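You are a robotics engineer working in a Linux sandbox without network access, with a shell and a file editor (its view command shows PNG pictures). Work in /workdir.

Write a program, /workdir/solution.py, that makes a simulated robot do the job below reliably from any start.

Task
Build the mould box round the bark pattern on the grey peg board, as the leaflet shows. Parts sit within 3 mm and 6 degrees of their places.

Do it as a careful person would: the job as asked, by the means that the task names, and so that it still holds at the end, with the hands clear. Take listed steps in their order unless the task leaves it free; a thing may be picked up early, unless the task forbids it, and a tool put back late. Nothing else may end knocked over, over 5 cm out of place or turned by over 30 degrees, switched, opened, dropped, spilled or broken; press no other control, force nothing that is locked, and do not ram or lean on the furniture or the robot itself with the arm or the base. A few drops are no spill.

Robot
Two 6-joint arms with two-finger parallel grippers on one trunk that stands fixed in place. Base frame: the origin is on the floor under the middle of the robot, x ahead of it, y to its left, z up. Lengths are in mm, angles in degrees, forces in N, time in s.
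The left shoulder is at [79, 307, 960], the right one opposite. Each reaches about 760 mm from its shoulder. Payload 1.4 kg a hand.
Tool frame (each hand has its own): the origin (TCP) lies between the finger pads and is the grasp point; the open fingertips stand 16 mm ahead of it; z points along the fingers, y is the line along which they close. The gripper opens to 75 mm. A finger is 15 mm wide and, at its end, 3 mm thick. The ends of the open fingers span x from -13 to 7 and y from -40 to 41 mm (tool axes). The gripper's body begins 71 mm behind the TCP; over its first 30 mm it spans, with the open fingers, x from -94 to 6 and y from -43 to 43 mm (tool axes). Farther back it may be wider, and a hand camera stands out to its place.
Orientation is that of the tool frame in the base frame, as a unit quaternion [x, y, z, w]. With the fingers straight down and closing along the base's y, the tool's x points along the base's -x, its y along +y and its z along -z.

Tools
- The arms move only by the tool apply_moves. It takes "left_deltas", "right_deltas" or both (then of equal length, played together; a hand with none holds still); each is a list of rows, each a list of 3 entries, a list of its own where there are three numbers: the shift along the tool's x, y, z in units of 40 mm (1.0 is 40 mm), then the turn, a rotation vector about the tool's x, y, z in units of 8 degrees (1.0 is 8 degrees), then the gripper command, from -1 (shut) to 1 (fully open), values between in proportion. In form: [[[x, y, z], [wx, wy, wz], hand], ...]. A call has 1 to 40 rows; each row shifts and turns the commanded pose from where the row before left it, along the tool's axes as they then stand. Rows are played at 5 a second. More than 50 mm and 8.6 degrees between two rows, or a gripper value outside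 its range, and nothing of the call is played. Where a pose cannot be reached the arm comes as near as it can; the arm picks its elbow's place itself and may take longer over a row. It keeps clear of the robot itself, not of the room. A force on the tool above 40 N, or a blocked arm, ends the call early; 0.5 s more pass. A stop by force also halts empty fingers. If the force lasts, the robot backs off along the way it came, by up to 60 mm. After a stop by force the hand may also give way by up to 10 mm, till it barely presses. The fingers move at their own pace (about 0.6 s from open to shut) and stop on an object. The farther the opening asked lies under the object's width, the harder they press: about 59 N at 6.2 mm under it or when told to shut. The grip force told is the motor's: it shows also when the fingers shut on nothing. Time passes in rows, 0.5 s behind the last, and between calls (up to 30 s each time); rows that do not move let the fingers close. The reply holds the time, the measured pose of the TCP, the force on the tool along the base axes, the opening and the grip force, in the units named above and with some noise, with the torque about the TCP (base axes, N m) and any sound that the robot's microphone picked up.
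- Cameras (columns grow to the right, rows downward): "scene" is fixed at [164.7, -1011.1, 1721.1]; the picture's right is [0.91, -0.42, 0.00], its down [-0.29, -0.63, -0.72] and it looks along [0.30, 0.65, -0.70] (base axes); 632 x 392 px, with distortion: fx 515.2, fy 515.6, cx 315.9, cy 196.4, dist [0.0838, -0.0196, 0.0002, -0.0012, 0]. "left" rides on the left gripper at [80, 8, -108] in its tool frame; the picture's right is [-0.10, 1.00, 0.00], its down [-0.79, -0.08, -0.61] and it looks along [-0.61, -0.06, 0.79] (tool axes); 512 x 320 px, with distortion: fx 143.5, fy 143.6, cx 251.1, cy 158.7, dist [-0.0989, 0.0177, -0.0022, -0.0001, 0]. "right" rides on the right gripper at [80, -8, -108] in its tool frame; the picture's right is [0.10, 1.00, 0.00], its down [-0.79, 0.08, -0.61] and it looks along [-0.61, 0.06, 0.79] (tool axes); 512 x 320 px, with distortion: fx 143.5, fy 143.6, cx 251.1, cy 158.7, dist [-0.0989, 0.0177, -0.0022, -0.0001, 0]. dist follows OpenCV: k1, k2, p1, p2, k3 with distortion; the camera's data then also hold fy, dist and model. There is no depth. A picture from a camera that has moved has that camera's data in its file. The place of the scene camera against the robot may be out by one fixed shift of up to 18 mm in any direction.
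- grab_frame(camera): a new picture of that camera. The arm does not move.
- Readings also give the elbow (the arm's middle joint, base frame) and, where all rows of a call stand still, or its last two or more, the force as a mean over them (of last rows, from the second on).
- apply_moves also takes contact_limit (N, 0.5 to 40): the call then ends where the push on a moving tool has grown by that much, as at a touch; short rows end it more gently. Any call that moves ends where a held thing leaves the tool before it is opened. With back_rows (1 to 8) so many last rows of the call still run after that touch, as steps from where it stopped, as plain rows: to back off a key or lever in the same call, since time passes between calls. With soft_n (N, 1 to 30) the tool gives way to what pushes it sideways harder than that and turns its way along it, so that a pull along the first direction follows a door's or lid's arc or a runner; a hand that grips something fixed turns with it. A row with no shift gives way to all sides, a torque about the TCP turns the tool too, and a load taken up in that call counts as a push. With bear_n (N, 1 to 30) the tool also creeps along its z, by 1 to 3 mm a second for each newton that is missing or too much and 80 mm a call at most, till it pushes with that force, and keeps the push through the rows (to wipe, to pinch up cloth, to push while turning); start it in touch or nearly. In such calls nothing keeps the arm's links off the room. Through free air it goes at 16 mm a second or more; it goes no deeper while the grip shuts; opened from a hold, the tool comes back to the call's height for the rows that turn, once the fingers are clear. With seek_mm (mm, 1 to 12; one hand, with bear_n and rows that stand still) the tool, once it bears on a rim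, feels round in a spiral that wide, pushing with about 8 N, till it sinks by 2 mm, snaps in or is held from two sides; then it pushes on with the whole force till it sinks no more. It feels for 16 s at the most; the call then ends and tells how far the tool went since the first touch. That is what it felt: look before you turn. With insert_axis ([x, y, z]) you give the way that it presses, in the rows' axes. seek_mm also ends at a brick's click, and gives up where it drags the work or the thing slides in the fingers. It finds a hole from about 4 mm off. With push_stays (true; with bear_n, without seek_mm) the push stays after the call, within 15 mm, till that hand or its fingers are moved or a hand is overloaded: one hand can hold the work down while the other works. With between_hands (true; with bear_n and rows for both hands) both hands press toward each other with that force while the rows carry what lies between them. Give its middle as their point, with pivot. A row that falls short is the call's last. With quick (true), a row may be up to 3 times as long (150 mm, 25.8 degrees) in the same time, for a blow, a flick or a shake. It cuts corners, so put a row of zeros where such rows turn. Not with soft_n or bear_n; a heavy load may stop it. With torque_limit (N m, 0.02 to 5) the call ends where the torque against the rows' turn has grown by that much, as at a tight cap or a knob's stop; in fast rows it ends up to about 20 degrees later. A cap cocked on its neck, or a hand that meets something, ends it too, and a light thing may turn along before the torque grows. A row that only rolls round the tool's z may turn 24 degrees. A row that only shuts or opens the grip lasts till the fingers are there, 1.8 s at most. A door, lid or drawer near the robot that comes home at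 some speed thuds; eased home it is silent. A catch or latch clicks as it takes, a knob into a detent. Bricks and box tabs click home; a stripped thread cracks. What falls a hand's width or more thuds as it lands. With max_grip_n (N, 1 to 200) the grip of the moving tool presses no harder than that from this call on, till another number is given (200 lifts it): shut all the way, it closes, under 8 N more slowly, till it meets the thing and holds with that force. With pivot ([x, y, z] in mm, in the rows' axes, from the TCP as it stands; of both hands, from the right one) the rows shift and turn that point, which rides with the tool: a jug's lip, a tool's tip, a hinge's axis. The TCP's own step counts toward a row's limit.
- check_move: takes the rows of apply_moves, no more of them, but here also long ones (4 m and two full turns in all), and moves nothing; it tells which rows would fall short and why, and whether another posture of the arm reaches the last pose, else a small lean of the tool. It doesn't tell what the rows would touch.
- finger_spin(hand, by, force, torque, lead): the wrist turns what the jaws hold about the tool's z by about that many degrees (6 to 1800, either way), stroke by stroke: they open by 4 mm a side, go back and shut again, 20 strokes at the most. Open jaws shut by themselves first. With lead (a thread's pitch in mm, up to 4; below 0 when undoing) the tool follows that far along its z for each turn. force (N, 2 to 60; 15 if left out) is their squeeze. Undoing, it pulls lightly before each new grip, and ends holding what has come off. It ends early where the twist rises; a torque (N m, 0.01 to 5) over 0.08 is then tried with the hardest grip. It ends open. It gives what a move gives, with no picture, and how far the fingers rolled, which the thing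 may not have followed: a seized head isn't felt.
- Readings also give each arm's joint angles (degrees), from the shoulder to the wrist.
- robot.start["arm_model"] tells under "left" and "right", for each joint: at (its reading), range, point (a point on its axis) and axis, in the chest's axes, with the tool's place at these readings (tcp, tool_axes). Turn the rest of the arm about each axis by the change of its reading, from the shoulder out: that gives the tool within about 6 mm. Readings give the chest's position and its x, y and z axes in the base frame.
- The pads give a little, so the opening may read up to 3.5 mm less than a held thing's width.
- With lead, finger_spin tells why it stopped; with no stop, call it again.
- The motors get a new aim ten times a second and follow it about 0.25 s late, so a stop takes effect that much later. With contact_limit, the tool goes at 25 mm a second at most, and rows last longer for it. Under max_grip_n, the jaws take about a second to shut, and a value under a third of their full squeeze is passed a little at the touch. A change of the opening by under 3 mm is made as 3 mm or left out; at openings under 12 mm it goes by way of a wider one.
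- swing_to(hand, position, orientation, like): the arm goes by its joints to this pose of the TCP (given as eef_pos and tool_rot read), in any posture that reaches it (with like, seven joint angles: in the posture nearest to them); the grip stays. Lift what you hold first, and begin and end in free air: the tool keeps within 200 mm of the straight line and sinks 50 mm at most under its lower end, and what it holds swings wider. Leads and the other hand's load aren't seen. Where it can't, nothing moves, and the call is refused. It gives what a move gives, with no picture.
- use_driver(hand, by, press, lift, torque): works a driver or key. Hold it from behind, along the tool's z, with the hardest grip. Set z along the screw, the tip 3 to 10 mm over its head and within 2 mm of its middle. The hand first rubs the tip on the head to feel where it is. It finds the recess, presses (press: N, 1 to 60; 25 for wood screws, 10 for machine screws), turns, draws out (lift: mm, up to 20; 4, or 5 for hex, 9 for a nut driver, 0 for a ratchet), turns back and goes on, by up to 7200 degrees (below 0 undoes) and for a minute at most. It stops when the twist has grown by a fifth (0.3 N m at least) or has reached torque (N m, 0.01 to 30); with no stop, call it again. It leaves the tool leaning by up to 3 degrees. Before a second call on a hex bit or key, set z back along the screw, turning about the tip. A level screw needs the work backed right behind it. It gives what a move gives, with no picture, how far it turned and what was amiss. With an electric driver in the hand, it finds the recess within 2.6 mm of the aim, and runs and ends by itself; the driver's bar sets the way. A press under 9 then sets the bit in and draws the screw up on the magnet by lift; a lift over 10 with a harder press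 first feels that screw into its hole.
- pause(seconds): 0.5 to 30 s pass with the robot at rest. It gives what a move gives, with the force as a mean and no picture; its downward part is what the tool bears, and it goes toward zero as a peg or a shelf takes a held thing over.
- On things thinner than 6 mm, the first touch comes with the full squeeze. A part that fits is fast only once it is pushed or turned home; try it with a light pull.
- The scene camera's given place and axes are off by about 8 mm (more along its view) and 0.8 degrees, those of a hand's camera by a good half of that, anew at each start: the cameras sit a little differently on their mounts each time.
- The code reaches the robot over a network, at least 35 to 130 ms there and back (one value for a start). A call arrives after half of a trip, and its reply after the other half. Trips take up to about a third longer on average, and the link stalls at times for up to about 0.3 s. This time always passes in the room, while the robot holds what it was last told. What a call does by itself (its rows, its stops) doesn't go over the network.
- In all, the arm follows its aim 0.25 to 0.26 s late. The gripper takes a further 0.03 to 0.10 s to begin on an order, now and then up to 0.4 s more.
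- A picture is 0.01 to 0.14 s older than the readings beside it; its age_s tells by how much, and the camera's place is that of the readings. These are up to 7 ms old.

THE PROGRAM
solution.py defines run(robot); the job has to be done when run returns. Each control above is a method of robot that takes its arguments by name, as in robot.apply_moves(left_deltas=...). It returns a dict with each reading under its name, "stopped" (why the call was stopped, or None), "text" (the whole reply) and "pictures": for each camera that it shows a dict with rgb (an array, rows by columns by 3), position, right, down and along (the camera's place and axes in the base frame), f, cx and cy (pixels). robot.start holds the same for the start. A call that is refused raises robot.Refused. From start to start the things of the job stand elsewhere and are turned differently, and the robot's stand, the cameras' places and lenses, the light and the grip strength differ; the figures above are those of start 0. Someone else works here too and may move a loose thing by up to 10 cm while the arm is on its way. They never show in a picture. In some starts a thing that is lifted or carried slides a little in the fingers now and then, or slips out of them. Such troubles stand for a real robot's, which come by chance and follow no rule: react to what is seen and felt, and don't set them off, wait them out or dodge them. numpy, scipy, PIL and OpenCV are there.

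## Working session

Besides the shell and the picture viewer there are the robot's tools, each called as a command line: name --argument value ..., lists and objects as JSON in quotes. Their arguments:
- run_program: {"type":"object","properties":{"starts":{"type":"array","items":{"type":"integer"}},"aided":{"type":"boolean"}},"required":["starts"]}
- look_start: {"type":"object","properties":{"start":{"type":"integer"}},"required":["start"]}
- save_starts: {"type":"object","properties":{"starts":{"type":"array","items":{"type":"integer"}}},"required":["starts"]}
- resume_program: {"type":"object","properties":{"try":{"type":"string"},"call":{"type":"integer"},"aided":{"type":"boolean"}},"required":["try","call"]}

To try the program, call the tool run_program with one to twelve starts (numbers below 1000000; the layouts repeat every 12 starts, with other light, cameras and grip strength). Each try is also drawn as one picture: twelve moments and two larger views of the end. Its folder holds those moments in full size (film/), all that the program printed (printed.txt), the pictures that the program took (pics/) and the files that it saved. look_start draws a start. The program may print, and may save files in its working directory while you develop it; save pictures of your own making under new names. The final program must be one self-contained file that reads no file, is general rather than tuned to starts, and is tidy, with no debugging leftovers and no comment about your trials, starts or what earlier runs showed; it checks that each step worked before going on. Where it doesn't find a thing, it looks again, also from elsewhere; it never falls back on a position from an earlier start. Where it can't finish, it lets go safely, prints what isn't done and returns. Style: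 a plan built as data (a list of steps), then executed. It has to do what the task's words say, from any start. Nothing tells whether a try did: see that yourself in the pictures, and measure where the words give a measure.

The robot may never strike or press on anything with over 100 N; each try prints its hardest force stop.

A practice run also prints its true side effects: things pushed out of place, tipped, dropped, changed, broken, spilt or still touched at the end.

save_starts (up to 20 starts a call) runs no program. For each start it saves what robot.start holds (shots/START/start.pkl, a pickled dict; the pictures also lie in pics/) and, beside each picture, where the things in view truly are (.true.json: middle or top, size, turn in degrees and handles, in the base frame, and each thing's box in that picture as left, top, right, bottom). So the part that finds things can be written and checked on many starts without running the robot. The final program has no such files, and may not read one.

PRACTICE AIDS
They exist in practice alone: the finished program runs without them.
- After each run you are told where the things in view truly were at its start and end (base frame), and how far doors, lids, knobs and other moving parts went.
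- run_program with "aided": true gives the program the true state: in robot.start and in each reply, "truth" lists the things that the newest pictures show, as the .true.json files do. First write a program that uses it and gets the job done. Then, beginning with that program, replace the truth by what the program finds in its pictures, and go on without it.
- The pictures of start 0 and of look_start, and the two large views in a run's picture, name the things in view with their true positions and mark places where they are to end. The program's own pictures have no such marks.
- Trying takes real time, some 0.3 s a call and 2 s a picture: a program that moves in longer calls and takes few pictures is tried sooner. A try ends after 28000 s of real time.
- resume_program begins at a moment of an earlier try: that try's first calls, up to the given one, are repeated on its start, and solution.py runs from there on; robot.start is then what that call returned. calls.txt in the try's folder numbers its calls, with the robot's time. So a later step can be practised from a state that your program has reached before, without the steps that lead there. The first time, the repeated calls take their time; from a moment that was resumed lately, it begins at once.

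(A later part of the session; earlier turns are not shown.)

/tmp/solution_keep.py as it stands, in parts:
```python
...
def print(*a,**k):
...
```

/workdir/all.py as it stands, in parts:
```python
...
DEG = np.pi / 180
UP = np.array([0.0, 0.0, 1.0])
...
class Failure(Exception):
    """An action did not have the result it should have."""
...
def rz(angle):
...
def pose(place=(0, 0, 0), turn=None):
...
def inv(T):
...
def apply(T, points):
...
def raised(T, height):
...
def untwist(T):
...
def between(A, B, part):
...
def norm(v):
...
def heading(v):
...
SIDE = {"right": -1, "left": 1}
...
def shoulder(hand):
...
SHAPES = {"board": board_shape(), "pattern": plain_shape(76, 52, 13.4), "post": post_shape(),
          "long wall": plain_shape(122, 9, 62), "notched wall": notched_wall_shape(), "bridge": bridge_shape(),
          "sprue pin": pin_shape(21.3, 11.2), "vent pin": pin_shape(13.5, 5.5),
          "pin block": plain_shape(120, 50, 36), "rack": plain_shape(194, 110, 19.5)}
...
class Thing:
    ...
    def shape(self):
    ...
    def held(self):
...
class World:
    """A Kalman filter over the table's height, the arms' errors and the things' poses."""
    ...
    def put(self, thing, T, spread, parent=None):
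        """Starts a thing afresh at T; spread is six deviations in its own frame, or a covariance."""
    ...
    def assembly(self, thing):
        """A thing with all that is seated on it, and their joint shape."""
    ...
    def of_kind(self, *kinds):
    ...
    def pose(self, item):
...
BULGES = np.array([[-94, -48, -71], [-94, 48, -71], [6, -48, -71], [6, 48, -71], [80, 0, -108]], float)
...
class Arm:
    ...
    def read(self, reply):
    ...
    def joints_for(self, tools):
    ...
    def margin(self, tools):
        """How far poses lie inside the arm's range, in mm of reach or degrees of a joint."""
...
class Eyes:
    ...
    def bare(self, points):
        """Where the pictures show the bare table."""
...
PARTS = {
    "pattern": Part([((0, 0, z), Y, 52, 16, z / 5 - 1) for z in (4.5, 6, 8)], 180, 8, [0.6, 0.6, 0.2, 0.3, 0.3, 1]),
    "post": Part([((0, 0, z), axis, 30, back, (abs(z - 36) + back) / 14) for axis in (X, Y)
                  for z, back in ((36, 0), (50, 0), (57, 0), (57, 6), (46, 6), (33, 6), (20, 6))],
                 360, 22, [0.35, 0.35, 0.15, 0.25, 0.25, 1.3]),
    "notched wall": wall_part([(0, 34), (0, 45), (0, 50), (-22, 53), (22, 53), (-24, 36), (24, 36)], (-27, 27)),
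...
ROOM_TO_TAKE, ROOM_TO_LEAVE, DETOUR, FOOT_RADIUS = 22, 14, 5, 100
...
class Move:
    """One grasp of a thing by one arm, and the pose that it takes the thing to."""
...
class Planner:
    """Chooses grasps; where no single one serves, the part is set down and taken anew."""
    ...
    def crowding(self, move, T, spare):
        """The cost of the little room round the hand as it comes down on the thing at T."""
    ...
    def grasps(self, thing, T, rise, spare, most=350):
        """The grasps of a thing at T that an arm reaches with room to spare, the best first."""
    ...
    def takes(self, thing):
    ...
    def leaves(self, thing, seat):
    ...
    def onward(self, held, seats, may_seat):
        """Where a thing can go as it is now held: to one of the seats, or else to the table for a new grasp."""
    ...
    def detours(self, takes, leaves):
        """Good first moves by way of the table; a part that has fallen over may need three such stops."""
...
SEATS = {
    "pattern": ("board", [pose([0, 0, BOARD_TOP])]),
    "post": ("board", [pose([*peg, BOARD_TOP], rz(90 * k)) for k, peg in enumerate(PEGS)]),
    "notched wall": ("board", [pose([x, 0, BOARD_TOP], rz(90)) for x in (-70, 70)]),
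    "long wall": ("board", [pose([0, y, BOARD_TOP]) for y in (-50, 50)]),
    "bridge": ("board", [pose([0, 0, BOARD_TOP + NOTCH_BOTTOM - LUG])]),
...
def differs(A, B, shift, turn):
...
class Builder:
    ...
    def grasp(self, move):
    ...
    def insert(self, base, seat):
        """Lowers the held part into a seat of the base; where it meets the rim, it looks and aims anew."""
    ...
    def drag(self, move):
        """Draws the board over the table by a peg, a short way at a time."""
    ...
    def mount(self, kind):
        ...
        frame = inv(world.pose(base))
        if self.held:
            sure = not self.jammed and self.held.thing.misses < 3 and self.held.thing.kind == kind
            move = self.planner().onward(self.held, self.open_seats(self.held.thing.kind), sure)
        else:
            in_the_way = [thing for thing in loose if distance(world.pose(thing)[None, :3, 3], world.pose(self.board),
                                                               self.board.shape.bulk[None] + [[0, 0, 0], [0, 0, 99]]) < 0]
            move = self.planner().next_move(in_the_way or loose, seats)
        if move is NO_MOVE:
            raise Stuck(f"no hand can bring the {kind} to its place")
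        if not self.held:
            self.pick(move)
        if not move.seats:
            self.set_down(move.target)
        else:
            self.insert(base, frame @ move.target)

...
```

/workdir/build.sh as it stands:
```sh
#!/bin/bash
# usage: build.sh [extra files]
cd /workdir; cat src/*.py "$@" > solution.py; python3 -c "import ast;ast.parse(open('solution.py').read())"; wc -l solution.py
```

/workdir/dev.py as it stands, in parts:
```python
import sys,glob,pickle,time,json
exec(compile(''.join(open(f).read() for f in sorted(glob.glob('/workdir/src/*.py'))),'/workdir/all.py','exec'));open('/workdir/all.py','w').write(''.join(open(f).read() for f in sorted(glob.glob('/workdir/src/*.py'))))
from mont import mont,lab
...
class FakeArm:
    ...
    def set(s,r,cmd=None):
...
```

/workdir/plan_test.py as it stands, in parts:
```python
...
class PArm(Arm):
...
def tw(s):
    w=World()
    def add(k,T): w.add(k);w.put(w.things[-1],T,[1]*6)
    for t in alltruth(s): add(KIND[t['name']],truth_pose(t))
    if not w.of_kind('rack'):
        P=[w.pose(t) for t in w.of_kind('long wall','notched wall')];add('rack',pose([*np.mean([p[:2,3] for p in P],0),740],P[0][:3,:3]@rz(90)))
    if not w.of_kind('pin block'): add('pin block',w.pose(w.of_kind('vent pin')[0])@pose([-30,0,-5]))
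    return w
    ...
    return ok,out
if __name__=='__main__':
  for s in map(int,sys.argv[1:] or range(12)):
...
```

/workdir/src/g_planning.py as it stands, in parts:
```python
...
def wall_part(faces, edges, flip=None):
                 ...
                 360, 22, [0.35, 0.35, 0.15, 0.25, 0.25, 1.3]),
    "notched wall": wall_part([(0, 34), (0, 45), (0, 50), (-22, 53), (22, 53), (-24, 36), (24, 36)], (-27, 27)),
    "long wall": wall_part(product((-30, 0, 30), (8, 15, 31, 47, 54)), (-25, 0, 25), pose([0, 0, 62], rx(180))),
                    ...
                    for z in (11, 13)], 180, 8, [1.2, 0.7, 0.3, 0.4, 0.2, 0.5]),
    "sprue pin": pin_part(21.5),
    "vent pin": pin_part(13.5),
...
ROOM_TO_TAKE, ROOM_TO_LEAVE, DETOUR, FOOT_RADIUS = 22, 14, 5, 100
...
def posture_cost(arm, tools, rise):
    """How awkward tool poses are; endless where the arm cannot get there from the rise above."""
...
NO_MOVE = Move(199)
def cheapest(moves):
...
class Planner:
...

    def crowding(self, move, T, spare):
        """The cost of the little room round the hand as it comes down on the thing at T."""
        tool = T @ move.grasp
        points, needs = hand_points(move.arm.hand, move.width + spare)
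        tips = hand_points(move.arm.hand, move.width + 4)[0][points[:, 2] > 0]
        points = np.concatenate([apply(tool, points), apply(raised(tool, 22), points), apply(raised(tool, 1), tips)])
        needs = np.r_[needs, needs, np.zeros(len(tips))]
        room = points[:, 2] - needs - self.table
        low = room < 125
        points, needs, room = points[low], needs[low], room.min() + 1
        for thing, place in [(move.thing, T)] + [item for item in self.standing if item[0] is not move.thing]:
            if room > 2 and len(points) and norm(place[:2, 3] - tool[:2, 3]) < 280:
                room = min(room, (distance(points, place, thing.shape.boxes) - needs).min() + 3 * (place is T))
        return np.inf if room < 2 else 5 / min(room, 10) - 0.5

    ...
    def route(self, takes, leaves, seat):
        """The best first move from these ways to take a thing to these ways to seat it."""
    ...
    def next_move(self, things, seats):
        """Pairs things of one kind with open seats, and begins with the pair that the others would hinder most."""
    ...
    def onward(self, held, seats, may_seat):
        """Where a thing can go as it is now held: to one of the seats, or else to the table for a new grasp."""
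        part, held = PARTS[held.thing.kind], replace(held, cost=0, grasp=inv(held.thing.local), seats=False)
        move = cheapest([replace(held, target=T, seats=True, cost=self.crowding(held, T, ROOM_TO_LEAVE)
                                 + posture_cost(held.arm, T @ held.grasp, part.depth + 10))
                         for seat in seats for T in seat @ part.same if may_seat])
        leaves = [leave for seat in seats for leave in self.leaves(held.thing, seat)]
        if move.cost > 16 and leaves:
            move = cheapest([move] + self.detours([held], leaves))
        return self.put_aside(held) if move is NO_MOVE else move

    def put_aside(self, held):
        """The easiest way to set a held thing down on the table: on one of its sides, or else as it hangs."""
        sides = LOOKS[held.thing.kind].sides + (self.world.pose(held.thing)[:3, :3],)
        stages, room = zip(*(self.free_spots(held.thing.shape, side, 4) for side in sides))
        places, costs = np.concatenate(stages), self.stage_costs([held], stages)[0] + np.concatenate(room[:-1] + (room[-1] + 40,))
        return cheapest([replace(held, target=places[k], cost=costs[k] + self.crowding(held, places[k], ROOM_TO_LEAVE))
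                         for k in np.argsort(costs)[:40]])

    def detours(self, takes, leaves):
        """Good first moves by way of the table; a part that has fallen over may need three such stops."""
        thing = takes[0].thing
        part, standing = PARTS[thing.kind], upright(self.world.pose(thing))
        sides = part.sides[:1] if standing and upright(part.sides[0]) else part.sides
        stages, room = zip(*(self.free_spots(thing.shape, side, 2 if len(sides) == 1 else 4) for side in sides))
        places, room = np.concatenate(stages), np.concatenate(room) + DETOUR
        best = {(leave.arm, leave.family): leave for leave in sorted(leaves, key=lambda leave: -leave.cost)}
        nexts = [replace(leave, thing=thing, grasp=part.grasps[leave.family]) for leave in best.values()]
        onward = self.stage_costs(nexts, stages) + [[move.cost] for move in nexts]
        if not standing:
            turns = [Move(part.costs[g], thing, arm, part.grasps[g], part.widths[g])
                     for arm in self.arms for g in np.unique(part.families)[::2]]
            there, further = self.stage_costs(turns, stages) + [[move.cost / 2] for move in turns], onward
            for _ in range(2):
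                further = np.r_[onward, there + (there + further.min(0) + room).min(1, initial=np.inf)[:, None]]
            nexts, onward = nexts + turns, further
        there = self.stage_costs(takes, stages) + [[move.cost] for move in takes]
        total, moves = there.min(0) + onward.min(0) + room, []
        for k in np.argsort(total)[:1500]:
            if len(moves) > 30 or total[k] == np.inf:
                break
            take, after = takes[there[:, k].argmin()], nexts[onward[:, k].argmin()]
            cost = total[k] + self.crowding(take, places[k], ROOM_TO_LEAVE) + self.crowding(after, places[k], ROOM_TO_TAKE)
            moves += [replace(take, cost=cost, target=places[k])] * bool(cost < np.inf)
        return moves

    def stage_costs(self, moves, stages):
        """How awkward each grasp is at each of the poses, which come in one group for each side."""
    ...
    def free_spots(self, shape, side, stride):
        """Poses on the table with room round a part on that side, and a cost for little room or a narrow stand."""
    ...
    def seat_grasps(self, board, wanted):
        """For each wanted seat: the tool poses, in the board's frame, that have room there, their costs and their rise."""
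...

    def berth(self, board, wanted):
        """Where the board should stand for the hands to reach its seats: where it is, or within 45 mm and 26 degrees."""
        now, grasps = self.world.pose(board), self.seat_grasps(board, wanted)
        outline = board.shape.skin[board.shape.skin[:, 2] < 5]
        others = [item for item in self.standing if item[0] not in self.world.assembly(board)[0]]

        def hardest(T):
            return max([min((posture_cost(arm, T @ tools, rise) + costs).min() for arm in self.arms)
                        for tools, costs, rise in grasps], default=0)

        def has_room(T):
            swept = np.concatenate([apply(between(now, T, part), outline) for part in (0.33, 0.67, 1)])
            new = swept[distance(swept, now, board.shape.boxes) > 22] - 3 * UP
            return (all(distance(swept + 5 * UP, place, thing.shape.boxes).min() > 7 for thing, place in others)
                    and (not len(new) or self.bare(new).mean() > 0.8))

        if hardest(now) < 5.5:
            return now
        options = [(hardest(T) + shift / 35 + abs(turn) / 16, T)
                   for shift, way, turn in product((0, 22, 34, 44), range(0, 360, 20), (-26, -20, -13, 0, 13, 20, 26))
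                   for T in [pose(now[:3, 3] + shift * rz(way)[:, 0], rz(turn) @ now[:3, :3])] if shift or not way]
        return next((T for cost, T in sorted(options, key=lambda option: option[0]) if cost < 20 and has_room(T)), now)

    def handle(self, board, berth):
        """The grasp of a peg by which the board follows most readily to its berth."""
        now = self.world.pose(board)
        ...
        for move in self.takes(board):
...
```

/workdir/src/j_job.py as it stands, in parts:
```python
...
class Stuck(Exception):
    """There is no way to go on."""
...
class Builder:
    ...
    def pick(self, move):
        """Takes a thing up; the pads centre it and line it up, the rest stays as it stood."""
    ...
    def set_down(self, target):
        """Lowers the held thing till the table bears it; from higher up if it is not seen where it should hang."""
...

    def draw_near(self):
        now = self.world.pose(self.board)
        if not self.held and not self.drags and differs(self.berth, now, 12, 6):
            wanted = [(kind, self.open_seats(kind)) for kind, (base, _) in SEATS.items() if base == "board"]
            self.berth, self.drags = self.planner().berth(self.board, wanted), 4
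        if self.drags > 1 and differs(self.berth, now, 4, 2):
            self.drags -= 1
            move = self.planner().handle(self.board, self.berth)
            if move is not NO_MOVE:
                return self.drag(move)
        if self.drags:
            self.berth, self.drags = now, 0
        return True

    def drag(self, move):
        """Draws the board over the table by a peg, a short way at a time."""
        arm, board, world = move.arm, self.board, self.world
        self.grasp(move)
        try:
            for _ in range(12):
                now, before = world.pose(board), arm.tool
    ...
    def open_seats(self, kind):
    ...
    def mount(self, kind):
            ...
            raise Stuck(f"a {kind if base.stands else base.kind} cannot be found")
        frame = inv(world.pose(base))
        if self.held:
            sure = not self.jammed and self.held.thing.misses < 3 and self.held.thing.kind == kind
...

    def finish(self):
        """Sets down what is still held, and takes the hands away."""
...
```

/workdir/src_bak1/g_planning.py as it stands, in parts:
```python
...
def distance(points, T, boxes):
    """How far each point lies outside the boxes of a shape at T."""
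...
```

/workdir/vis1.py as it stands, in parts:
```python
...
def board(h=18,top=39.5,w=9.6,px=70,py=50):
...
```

```bash
cd /workdir && export OMP_NUM_THREADS=1 OPENBLAS_NUM_THREADS=1 && cat > /tmp/l4c.py <<'E'
import sys;sys.path.insert(0,'/workdir')
from plan_test import *
pit=lambda tl:np.degrees(np.arctan2(-tl[2,0],-tl[2,2]))
for sh,tu in eval(sys.argv[1]):
    w=tw(4);B=w.of_kind('board')[0];T=w.pose(B);arms=[PArm(w,h) for h in SIDE]
    b=pose(T[:3,3]+[*sh,0],rz(tu)@T[:3,:3]);w.put(B,b,[1]*6)
    for t,x in zip(w.of_kind('post'),SEATS['post'][1]): w.put(t,b@x,[1]*6,B)
    p=Planner(w,arms,lambda P:P[:,0]>300)
    print(sh,tu)
    for t in w.of_kind('notched wall'):
        K=p.takes(t);print('  takes',len(K),sorted({(int(m.grasp[0,3]),int(m.grasp[2,3]),round(pit(w.pose(t)@m.grasp))) for m in K}))
    s=b@SEATS['notched wall'][1][1];L=p.leaves(t,s);print(' leaves',s[:3,3],[(m.arm.hand[0],'%.0f'%pit(s@m.grasp),round(m.cost,1),m.grasp[:3,3].round(),m.arm.joints_for(s@m.grasp).round()) for m in L][:8])
    if L: print(len(p.detours(p.takes(t),L)))
E
python3 /tmp/l4c.py "[((-44,0),26),((-34,28),26),((-44,0),-26)]"
```

```text
(-44, 0) 26
  takes 75 [(-24, 36, 5), (-24, 36, 10), (-24, 36, 15), (-24, 36, 20), (-24, 36, 25), (-24, 36, 30), (-24, 36, 35), (-24, 36, 40), (-24, 36, 45), (-24, 36, 50), (-24, 36, 55), (-22, 53, 5), (-22, 53, 10), (-22, 53, 15), (-22, 53, 20), (-22, 53, 25), (-22, 53, 30), (-22, 53, 35), (-22, 53, 40), (-22, 53, 45), (-22, 53, 50), (-22, 53, 55), (-22, 53, 60), (-22, 53, 65), (0, 34, 10), (0, 34, 15), (0, 34, 20), (0, 34, 25), (0, 34, 30), (0, 34, 35), (0, 34, 40), (0, 34, 45), (0, 34, 50), (0, 45, 10), (0, 45, 15), (0, 45, 20), (0, 45, 25), (0, 45, 30), (0, 45, 35), (0, 45, 40), (0, 45, 45), (0, 45, 50), (0, 45, 55), (0, 45, 60), (0, 50, 10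), (0, 50, 15), (0, 50, 20), (0, 50, 25), (0, 50, 30), (0, 50, 35), (0, 50, 40), (0, 50, 45), (0, 50, 50), (0, 50, 55), (0, 50, 60), (22, 53, 15), (22, 53, 20), (22, 53, 25), (22, 53, 30), (22, 53, 35), (22, 53, 40), (22, 53, 45), (22, 53, 50), (22, 53, 55), (22, 53, 60), (22, 53, 65), (24, 36, 15), (24, 36, 20), (24, 36, 25), (24, 36, 30), (24, 36, 35), (24, 36, 40), (24, 36, 45), (24, 36, 50), (24, 36, 55)]
  takes 82 [(-24, 36, -5), (-24, 36, 0), (-24, 36, 5), (-24, 36, 10), (-24, 36, 15), (-24, 36, 20), (-24, 36, 25), (-24, 36, 30), (-24, 36, 35), (-24, 36, 40), (-24, 36, 45), (-24, 36, 50), (-22, 53, 0), (-22, 53, 5), (-22, 53, 10), (-22, 53, 15), (-22, 53, 20), (-22, 53, 25), (-22, 53, 30), (-22, 53, 35), (-22, 53, 40), (-22, 53, 45), (-22, 53, 50), (-22, 53, 55), (-22, 53, 60), (0, 34, 0), (0, 34, 5), (0, 34, 10), (0, 34, 15), (0, 34, 20), (0, 34, 25), (0, 34, 30), (0, 34, 35), (0, 34, 40), (0, 34, 45), (0, 34, 50), (0, 45, 0), (0, 45, 5), (0, 45, 10), (0, 45, 15), (0, 45, 20), (0, 45, 25), (0, 45, 30), (0, 45, 35), (0, 45, 40), (0, 45, 45), (0, 45, 50), (0, 45, 55), (0, 50, 0), (0, 50, 5), (0, 50, 10), (0, 50, 15), (0, 50, 20), (0, 50, 25), (0, 50, 30), (0, 50, 35), (0, 50, 40), (0, 50, 45), (0, 50, 50), (0, 50, 55), (22, 53, 5), (22, 53, 10), (22, 53, 15), (22, 53, 20), (22, 53, 25), (22, 53, 30), (22, 53, 35), (22, 53, 40), (22, 53, 45), (22, 53, 50), (22, 53, 55), (22, 53, 60), (24, 36, 5), (24, 36, 10), (24, 36, 15), (24, 36, 20), (24, 36, 25), (24, 36, 30), (24, 36, 35), (24, 36, 40), (24, 36, 45), (24, 36, 50)]
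 leaves [643.    71.05 762.  ] []
(-34, 28) 26
  takes 75 [(-24, 36, 5), (-24, 36, 10), (-24, 36, 15), (-24, 36, 20), (-24, 36, 25), (-24, 36, 30), (-24, 36, 35), (-24, 36, 40), (-24, 36, 45), (-24, 36, 50), (-24, 36, 55), (-22, 53, 5), (-22, 53, 10), (-22, 53, 15), (-22, 53, 20), (-22, 53, 25), (-22, 53, 30), (-22, 53, 35), (-22, 53, 40), (-22, 53, 45), (-22, 53, 50), (-22, 53, 55), (-22, 53, 60), (-22, 53, 65), (0, 34, 10), (0, 34, 15), (0, 34, 20), (0, 34, 25), (0, 34, 30), (0, 34, 35), (0, 34, 40), (0, 34, 45), (0, 34, 50), (0, 45, 10), (0, 45, 15), (0, 45, 20), (0, 45, 25), (0, 45, 30), (0, 45, 35), (0, 45, 40), (0, 45, 45), (0, 45, 50), (0, 45, 55), (0, 45, 60), (0, 50, 10), (0, 50, 15), (0, 50, 20), (0, 50, 25), (0, 50, 30), (0, 50, 35), (0, 50, 40), (0, 50, 45), (0, 50, 50), (0, 50, 55), (0, 50, 60), (22, 53, 15), (22, 53, 20), (22, 53, 25), (22, 53, 30), (22, 53, 35), (22, 53, 40), (22, 53, 45), (22, 53, 50), (22, 53, 55), (22, 53, 60), (22, 53, 65), (24, 36, 15), (24, 36, 20), (24, 36, 25), (24, 36, 30), (24, 36, 35), (24, 36, 40), (24, 36, 45), (24, 36, 50), (24, 36, 55)]
  takes 82 [(-24, 36, -5), (-24, 36, 0), (-24, 36, 5), (-24, 36, 10), (-24, 36, 15), (-24, 36, 20), (-24, 36, 25), (-24, 36, 30), (-24, 36, 35), (-24, 36, 40), (-24, 36, 45), (-24, 36, 50), (-22, 53, 0), (-22, 53, 5), (-22, 53, 10), (-22, 53, 15), (-22, 53, 20), (-22, 53, 25), (-22, 53, 30), (-22, 53, 35), (-22, 53, 40), (-22, 53, 45), (-22, 53, 50), (-22, 53, 55), (-22, 53, 60), (0, 34, 0), (0, 34, 5), (0, 34, 10), (0, 34, 15), (0, 34, 20), (0, 34, 25), (0, 34, 30), (0, 34, 35), (0, 34, 40), (0, 34, 45), (0, 34, 50), (0, 45, 0), (0, 45, 5), (0, 45, 10), (0, 45, 15), (0, 45, 20), (0, 45, 25), (0, 45, 30), (0, 45, 35), (0, 45, 40), (0, 45, 45), (0, 45, 50), (0, 45, 55), (0, 50, 0), (0, 50, 5),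 (0, 50, 10), (0, 50, 15), (0, 50, 20), (0, 50, 25), (0, 50, 30), (0, 50, 35), (0, 50, 40), (0, 50, 45), (0, 50, 50), (0, 50, 55), (22, 53, 5), (22, 53, 10), (22, 53, 15), (22, 53, 20), (22, 53, 25), (22, 53, 30), (22, 53, 35), (22, 53, 40), (22, 53, 45), (22, 53, 50), (22, 53, 55), (22, 53, 60), (24, 36, 5), (24, 36, 10), (24, 36, 15), (24, 36, 20), (24, 36, 25), (24, 36, 30), (24, 36, 35), (24, 36, 40), (24, 36, 45), (24, 36, 50)]
 leaves [653.    99.05 762.  ] []
(-44, 0) -26
  takes 75 [(-24, 36, 5), (-24, 36, 10), (-24, 36, 15), (-24, 36, 20), (-24, 36, 25), (-24, 36, 30), (-24, 36, 35), (-24, 36, 40), (-24, 36, 45), (-24, 36, 50), (-24, 36, 55), (-22, 53, 5), (-22, 53, 10), (-22, 53, 15), (-22, 53, 20), (-22, 53, 25), (-22, 53, 30), (-22, 53, 35), (-22, 53, 40), (-22, 53, 45), (-22, 53, 50), (-22, 53, 55), (-22, 53, 60), (-22, 53, 65), (0, 34, 10), (0, 34, 15), (0, 34, 20), (0, 34, 25), (0, 34, 30), (0, 34, 35), (0, 34, 40), (0, 34, 45), (0, 34, 50), (0, 45, 10), (0, 45, 15), (0, 45, 20), (0, 45, 25), (0, 45, 30), (0, 45, 35), (0, 45, 40), (0, 45, 45), (0, 45, 50), (0, 45, 55), (0, 45, 60), (0, 50, 10), (0, 50, 15), (0, 50, 20), (0, 50, 25), (0, 50, 30), (0, 50, 35), (0, 50, 40), (0, 50, 45), (0, 50, 50), (0, 50, 55), (0, 50, 60), (22, 53, 15), (22, 53, 20), (22, 53, 25), (22, 53, 30), (22, 53, 35), (22, 53, 40), (22, 53, 45), (22, 53, 50), (22, 53, 55), (22, 53, 60), (22, 53, 65), (24, 36, 15), (24, 36, 20), (24, 36, 25), (24, 36, 30), (24, 36, 35), (24, 36, 40), (24, 36, 45), (24, 36, 50), (24, 36, 55)]
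  takes 82 [(-24, 36, -5), (-24, 36, 0), (-24, 36, 5), (-24, 36, 10), (-24, 36, 15), (-24, 36, 20), (-24, 36, 25), (-24, 36, 30), (-24, 36, 35), (-24, 36, 40), (-24, 36, 45), (-24, 36, 50), (-22, 53, 0), (-22, 53, 5), (-22, 53, 10), (-22, 53, 15), (-22, 53, 20), (-22, 53, 25), (-22, 53, 30), (-22, 53, 35), (-22, 53, 40), (-22, 53, 45), (-22, 53, 50), (-22, 53, 55), (-22, 53, 60), (0, 34, 0), (0, 34, 5), (0, 34, 10), (0, 34, 15), (0, 34, 20), (0, 34, 25), (0, 34, 30), (0, 34, 35), (0, 34, 40), (0, 34, 45), (0, 34, 50), (0, 45, 0), (0, 45, 5), (0, 45, 10), (0, 45, 15), (0, 45, 20), (0, 45, 25), (0, 45, 30), (0, 45, 35), (0, 45, 40), (0, 45, 45), (0, 45, 50), (0, 45, 55), (0, 50, 0), (0, 50, 5), (0, 50, 10), (0, 50, 15), (0, 50, 20), (0, 50, 25), (0, 50, 30), (0, 50, 35), (0, 50, 40), (0, 50, 45), (0, 50, 50), (0, 50, 55), (22, 53, 5), (22, 53, 10), (22, 53, 15), (22, 53, 20), (22, 53, 25), (22, 53, 30), (22, 53, 35), (22, 53, 40), (22, 53, 45), (22, 53, 50), (22, 53, 55), (22, 53, 60), (24, 36, 5), (24, 36, 10), (24, 36, 15), (24, 36, 20), (24, 36, 25), (24, 36, 30), (24, 36, 35), (24, 36, 40), (24, 36, 45), (24, 36, 50)]
 leaves [648.35   9.91 762.  ] []
```

```bash
cd /workdir && export OMP_NUM_THREADS=1 OPENBLAS_NUM_THREADS=1 && cat > /tmp/l4d.py <<'E'
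import sys;sys.path.insert(0,'/workdir')
from plan_test import *
pit=lambda tl:np.degrees(np.arctan2(-tl[2,0],-tl[2,2]))
for sh,tu in eval(sys.argv[1]):
    w=tw(4);B=w.of_kind('board')[0];T=w.pose(B);arms=[PArm(w,h) for h in SIDE]
    b=pose(T[:3,3]+[*sh,0],rz(tu)@T[:3,:3]);w.put(B,b,[1]*6)
    for t,x in zip(w.of_kind('post'),SEATS['post'][1]): w.put(t,b@x,[1]*6,B)
    p=Planner(w,arms,lambda P:P[:,0]>300);t=w.of_kind('notched wall')[0];part=PARTS[t.kind]
    s=b@SEATS['notched wall'][1][1];tools=s@part.grasps;print(sh,tu)
    for arm in arms:
        for g in np.nonzero((abs(tools[:,2,1])<.1)&(tools[:,2,2]<-.2)&(arm.margin(tools)>-3))[0]:
            c=p.crowding(Move(0,t,arm,part.grasps[g],9),s,ROOM_TO_LEAVE)
            if c<99 and part.grasps[g][2,3]>49: print(arm.hand[0],part.grasps[g][:3,3],'%.0f'%pit(tools[g]),'margin %.0f %.0f'%(arm.margin(tools[g]),arm.margin(raised(tools[g],76))),arm.joints_for(tools[g]).round(),arm.joints_for(raised(tools[g],76)).round(),'crowd %.1f'%c)
E
python3 /tmp/l4d.py "[((-44,0),26),((-44,0),-26)]"
```

```text
(-44, 0) 26
l [ 0.  0. 50.] 45 margin 14 -1 [-16.  71.  40.  33.  29.  33.] [-16.  76.  14.  55.  29.  33.] crowd 0.5
l [ 0.  0. 50.] 40 margin -2 -17 [-17.  83.  14.  52.  26.  35.] [-17.  75.  14.  60.  26.  35.] crowd 0.5
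(-44, 0) -26
```

```bash
cd /workdir && python3 - <<'E'
def sub(f,a,b,n=1):
    p='/workdir/src/'+f;s=open(p).read();assert s.count(a)>=1,(f,a);open(p,'w').write(s.replace(a,b) if n==0 else s.replace(a,b,n))
def cut(f,a,b,new):
    p='/workdir/src/'+f;s=open(p).read();i=s.index(a);j=s.index(b,i) if b else len(s);open(p,'w').write(s[:i]+new+s[j:])
sub('g_planning.py','''wall_part([(0, 34), (0, 45), (0, 50), (-22, 53), (22, 53), (-24, 36), (24, 36)], (-27, 27)),''',
'''wall_part([(0, 34), (0, 45), (0, 50), *product((-12, 12), (51,)), *product((-22, 22), (36, 53))], (-27, 27)),''')
sub('g_planning.py','''    def crowding(self''','''    def without(self, things):
        planner = copy(self)
        planner.standing = [item for item in self.standing if item[0] not in things]
        return planner

    def loose_parts(self):
        """The parts that could be set aside; the vent pin stands only in its block."""
        return [thing for thing in self.world.of_kind(*PARTS) if thing.stands and thing.seat is None and thing.kind != "vent pin"]

    def crowding(self''')
cut('g_planning.py','    def put_aside(','    def detours(','''    def put_aside(self, takes, sides, avoid):
        """The easiest way to set a thing down on one of these sides, the earlier the better, and far from some points."""
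        stages, room = zip(*(self.free_spots(takes[0].thing.shape, side, 3) for side in sides))
        places, costs = np.concatenate(stages), self.stage_costs(takes, stages) + [[take.cost] for take in takes]
        away = norm(places[:, None, :2, 3] - avoid[:, :2]).min(1)
        total = costs.min(0) + np.concatenate([cost + 3 * k for k, cost in enumerate(room)]) + (150 / away) ** 3
        moves = [replace(takes[costs[:, k].argmin()], target=places[k], cost=total[k]) for k in np.argsort(total)[:60]]
        return cheapest([replace(move, cost=move.cost + self.crowding(move, move.target, ROOM_TO_TAKE)) for move in moves])

    def clear_away(self, things, avoid):
        """The easiest move that takes one of the things, as it stands, away from some points."""
        return cheapest([self.put_aside(takes[:40], [self.world.pose(thing)[:3, :3]], avoid)
                         for thing in things if (takes := self.takes(thing))])

    def make_way(self, things, seats):
        """Sets aside a loose part that bars the way to the things or to their seats."""
        for thing in things:
            others = [other for other in self.loose_parts() if other is not thing]
            free, ends = self.without(others), []
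            for seat in seats:
                takes, leaves = free.takes(thing), free.leaves(thing, seat)
                if (move := free.route(takes, leaves, seat)) is not NO_MOVE:
                    ends = [(move, self.world.pose(thing), ROOM_TO_TAKE),
                            (move, move.target, ROOM_TO_LEAVE) if move.seats else (leaves[0], seat, ROOM_TO_LEAVE)]
                    break
            barring = [other for other in others
                       if any(self.without(set(others) - {other}).crowding(*end) == np.inf for end in ends)]
            hands = [apply(T @ move.grasp, BULGES) for move, T, _ in ends] + [T[None, :3, 3] for T in seats]
            if (move := self.clear_away(barring, np.concatenate(hands))) is not NO_MOVE:
                return move
        return NO_MOVE

''')
sub('g_planning.py','''        return self.put_aside(held) if move is NO_MOVE else move
''','''        if move is NO_MOVE:
            return self.put_aside([held], part.sides + (self.world.pose(held.thing)[:3, :3],), np.zeros((1, 3)))
        return move
''')
cut('g_planning.py','    def berth(','    def handle(','''    def swept(self, board, berth):
        """Points that the board passes over on the way to a berth, and the things that stand there."""
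        now, outline = self.world.pose(board), board.shape.skin[board.shape.skin[:, 2] < 5] + 5 * UP
        points = np.concatenate([apply(between(now, berth, part), outline) for part in (0.33, 0.67, 1)])
        return points, [thing for thing, T in self.standing
                        if thing not in self.world.assembly(board)[0] and distance(points, T, thing.shape.boxes).min() < 6]

    def berth(self, board, wanted):
        """Where the board should stand for the hands to reach its seats: where it is, or within 45 mm and 26 degrees."""
        now, grasps = self.world.pose(board), self.seat_grasps(board, wanted)

        def hardest(T):
            return max([min((posture_cost(arm, T @ tools, rise) + costs).min() for arm in self.arms)
                        for tools, costs, rise in grasps], default=0)

        def clearing(T):
            points, barring = self.swept(board, T)
            open_table = np.min([distance(points, place, thing.shape.boxes) for thing, place in self.standing], 0) > 22
            if set(barring) - set(self.loose_parts()) or open_table.any() and self.bare(points[open_table] - 8 * UP).mean() < 0.8:
                return np.inf
            return 2.5 * len(barring)

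        if hardest(now) < 5.5:
            return now
        options = [(hardest(T) + shift / 35 + abs(turn) / 16, T)
                   for shift, way, turn in product((0, 22, 34, 44), range(0, 360, 15), (-26, -20, -13, 0, 13, 20, 26))
                   for T in [pose(now[:3, 3] + shift * rz(way)[:, 0], rz(turn) @ now[:3, :3])] if shift or not way]
        best, berth = 22, now
        for cost, T in sorted(options, key=lambda option: option[0]):
            if cost < best and (cost := cost + clearing(T)) < best:
                best, berth = cost, T
        return berth

''')
E
cat > rl.py <<'E'
"""planning on random layouts: rl.py first last | rl.py r N.. (real layouts)"""
from plan_test import *
def random_world(seed):
    rng=np.random.default_rng(seed);w=World();U=rng.uniform;ty=U(-22,8)
    def add(k,T): w.add(k);w.put(w.things[-1],T,[1]*6)
    def place(k,f,reach=720):
        for _ in range(3000):
            x,y,yaw=f();T=pose([x,y,740],rz(yaw));sh=SHAPES[k]
            P=apply(T,sh.skin)*[1,1,0]+[0,0,748]
            if min(norm((T[:3,3]-shoulder(h))[:2]) for h in SIDE)>reach or P[:,0].min()<250: continue
            if all(distance(P,w.pose(b),b.shape.bulk[None]+[[0,0,-30],[0,0,0]]).min()>19 and distance(apply(w.pose(b),b.shape.skin)*[1,1,0]+[0,0,748],T,sh.bulk[None]).min()>19 for b in w.things): add(k,T);return T
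        raise Failure()
    def rack():
        a=U(-22,3);r=U(495,535);return 60+r*np.cos(a*DEG),300+r*np.sin(a*DEG),90+ty+U(-15,10)
    R=place('rack',rack)
    place('board',lambda:(U(350,630),U(-180,40),ty+90*rng.integers(2)+U(-15,25)))
    for k,x in zip(['notched wall','long wall']*2,(-75,-25,25,75)): add(k,R@pose([x,0,6],rz(90)))
    K=place('pin block',lambda:(U(380,545),U(-450,-120),-90+U(-30,20)));add('vent pin',K@pose([30,0,5]))
    place('pattern',lambda:(U(340,545),U(-100,350),U(0,180)),490)
    place('bridge',lambda:(U(280,670),U(-480,0),90*rng.integers(2)+ty+U(-10,15)),650)
    for _ in range(4): place('post',lambda:(U(260,760),U(-530,0),U(0,360)))
    place('sprue pin',lambda:(U(320,700),U(-520,-20),0),660)
    return w
def full(w,x0=300):
    arms=[PArm(w,h) for h in SIDE];B=w.of_kind('board')[0];out=[];pl=lambda:Planner(w,arms,lambda P:P[:,0]>x0)
    pit=lambda tl:np.degrees(np.arctan2(-tl[2,0],-tl[2,2]))
    T=w.pose(B);b=pl().berth(B,[(k,[T@x for x in sts]) for k,(bs,sts) in SEATS.items() if bs=='board']);ok=True
    if differs(T,b,4,2):
        for _ in range(5):
            p=pl();P,bar=p.swept(B,b)
            if not bar: break
            m=p.clear_away(bar,P[::9])
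            if m is NO_MOVE: out.append('CLEARFAIL');ok=False;break
            out.append('~%s/%.0f'%(m.thing.kind[:3],m.cost));w.put(m.thing,m.target,[1]*6)
        m=pl().handle(B,b);out.append('drag(%.0f,%.0f,%.0f)/%.0f'%(*(b-T)[:2,3],untwist(inv(T)@b)[5],m.cost));ok&=m is not NO_MOVE
        w.put(B,b,[1]*6)
    for kind,(bs,sts) in SEATS.items():
        base=w.of_kind(bs)[0];seats=[w.pose(base)@x for x in sts]
        for n in range(4*len(seats)+3):
            p=pl();things=[t for t in w.of_kind(kind) if t.parent is None]
            if not things or not seats: break
            m=p.next_move(things,seats);pre=''
            if m is NO_MOVE: m=p.make_way(things,seats);pre='~'
            if m is NO_MOVE:
                f=p.without(p.loose_parts())
                out.append('%s FAIL(%s|%s)'%(kind,[len(f.takes(t)) for t in things],[len(f.leaves(things[0],s)) for s in seats]));ok=False
                for t,x in zip(things,seats): w.put(t,x,[1]*6,base);t.seat=t.local
                break
            out.append('%s%s%s%s%.0f/%.0f'%(pre,m.thing.kind[:1+2*len(pre)],m.arm.hand[0].upper(),'' if m.seats else '*%.0f>'%pit(w.pose(m.thing)@m.grasp),pit(m.target@m.grasp),m.cost))
            w.put(m.thing,m.target,[1]*6,base if m.seats else None)
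            if m.seats: m.thing.seat=m.thing.local
            seats=[x for x in seats if not m.seats or norm(apply(x,m.thing.shape.middle)-apply(m.target,m.thing.shape.middle))>5]
        else: ok=False;out.append('LOOP')
    return ok,out
def world_for(a):
    if a[0]=='r': return tw(int(a[1:]))
    for k in range(9):
        try: return random_world(int(a)+1000*k)
        except Failure: pass
if __name__=='__main__':
    for a in sys.argv[1:]:
        t0=time.time();w=world_for(a);T=w.pose(w.of_kind('board')[0]);ok,out=full(w)
        print(a,'ok' if ok else 'BAD','(%.0f,%.0f,%.0f)'%(*T[:2,3],heading(T[:3,0])),' '.join(out),'%.0fs'%(time.time()-t0),flush=True)
E
export OMP_NUM_THREADS=1 OPENBLAS_NUM_THREADS=1; python3 rl.py r4 r2 & sleep 3; python3 rl.py r6 0 1; wait
```

```text
r6 ok (576,-49,-77) drag(-44,0,20)/3 pL30/3 pR35/3 pR30/2 pR45/5 pR*35>35/11 pR20/2 nL30/3 nR60/11 lL30/4 lL40/5 bR*15>15/11 bL30/3 sR25/3 vR25/3 56s
r4 ok (627,35,5) drag(-38,22,26)/8 ~posR*20>20/2 pL40/5 pR35/3 pR60/11 pR*15>15/11 pL35/3 pR*15>15/16 pL55/8 nL25/3 ~lonL*20>20/3 nL50/8 lL30/4 lR45/6 bR45/5 sL55/8 vL30/4 65s
0 BAD (434,-87,-13) pL20/2 pR15/2 pR15/2 pR20/2 pR50/6 nL25/3 nL*15>15/11 nR25/2 lL20/3 lL35/4 bridge FAIL([0]|[226]) sR15/2 vR15/3 36s
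r2 ok (523,39,176) drag(-43,11,13)/3 pL15/2 pR30/3 pR20/2 pR55/9 pR*15>15/9 pL20/2 nL25/2 nL30/3 lL20/3 lL30/4 bR25/3 sR40/5 vR30/4 55s
1 BAD (437,-87,-5) pR20/2 pR15/1 pR20/2 pL20/2 pR35/4 nL25/3 nL50/8 lL20/3 lL40/5 bridge FAIL([0]|[218]) sR20/2 vR20/3 28s
```

```bash
cd /workdir && export OMP_NUM_THREADS=1 OPENBLAS_NUM_THREADS=1; ./build.sh x/dbg.py; nohup python3 rl.py $(seq 2 2 60) > /tmp/rlA.txt 2>&1 & sleep 3; cd /workdir; nohup python3 rl.py $(seq 3 2 61) > /tmp/rlB.txt 2>&1 & echo started
```

```text
2302 solution.py
started
```

```bash
cd /workdir && python3 - <<'E'
def sub(f,a,b,n=1):
    p='/workdir/src/'+f;s=open(p).read();assert s.count(a)>=1,(f,a);open(p,'w').write(s.replace(a,b) if n==0 else s.replace(a,b,n))
def cut(f,a,b,new):
    p='/workdir/src/'+f;s=open(p).read();i=s.index(a);j=s.index(b,i) if b else len(s);open(p,'w').write(s[:i]+new+s[j:])
import time;time.sleep(8)
cut('j_job.py','    def draw_near(','    def drag(','''    def draw_near(self):
        """Draws the board to a berth if the hands cannot reach its seats, and first clears the way for it."""
        now = self.world.pose(self.board)
        if not self.held and not self.drags and differs(self.berth, now, 12, 6):
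            wanted = [(kind, self.open_seats(kind)) for kind, (base, _) in SEATS.items() if base == "board"]
            self.berth, self.drags = self.planner().berth(self.board, wanted), 7
        if self.drags > 1 and differs(self.berth, now, 4, 2):
            self.drags -= 1
            planner = self.planner()
            points, barring = planner.swept(self.board, self.berth)
            barring = [thing for thing in barring if thing in planner.loose_parts()]
            if self.held or barring:
                return self.carry_out(planner.onward(self.held, [], False) if self.held else planner.clear_away(barring, points))
            if (move := planner.handle(self.board, self.berth)) is not NO_MOVE:
                return self.drag(move)
        if self.drags:
            self.berth, self.drags = now, 0
        return True

''')
cut('j_job.py','        frame = inv(world.pose(base))\n','    def finish(','''        planner = self.planner()
        if self.held:
            sure = not self.jammed and self.held.thing.misses < 3 and self.held.thing.kind == kind
            return self.carry_out(planner.onward(self.held, self.open_seats(self.held.thing.kind), sure), base)
        above_board = self.board.shape.bulk[None] + [[0, 0, 0], [0, 0, 99]]
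        strays = [thing for thing in loose if distance(world.pose(thing)[None, :3, 3], world.pose(self.board), above_board) < 0]
        move = planner.next_move(strays or loose, seats)
        self.carry_out(planner.make_way(strays or loose, seats) if move is NO_MOVE else move, base)

    def carry_out(self, move, base=None):
        if move is NO_MOVE:
            raise Stuck("no hand has a way to go on")
        seat = inv(self.world.pose(base)) @ move.target
        if not self.held:
            self.pick(move)
        if move.seats:
            self.insert(base, seat)
        else:
            self.set_down(move.target)

''')
E
./build.sh x/dbg.py
```

```text
2310 solution.py
```

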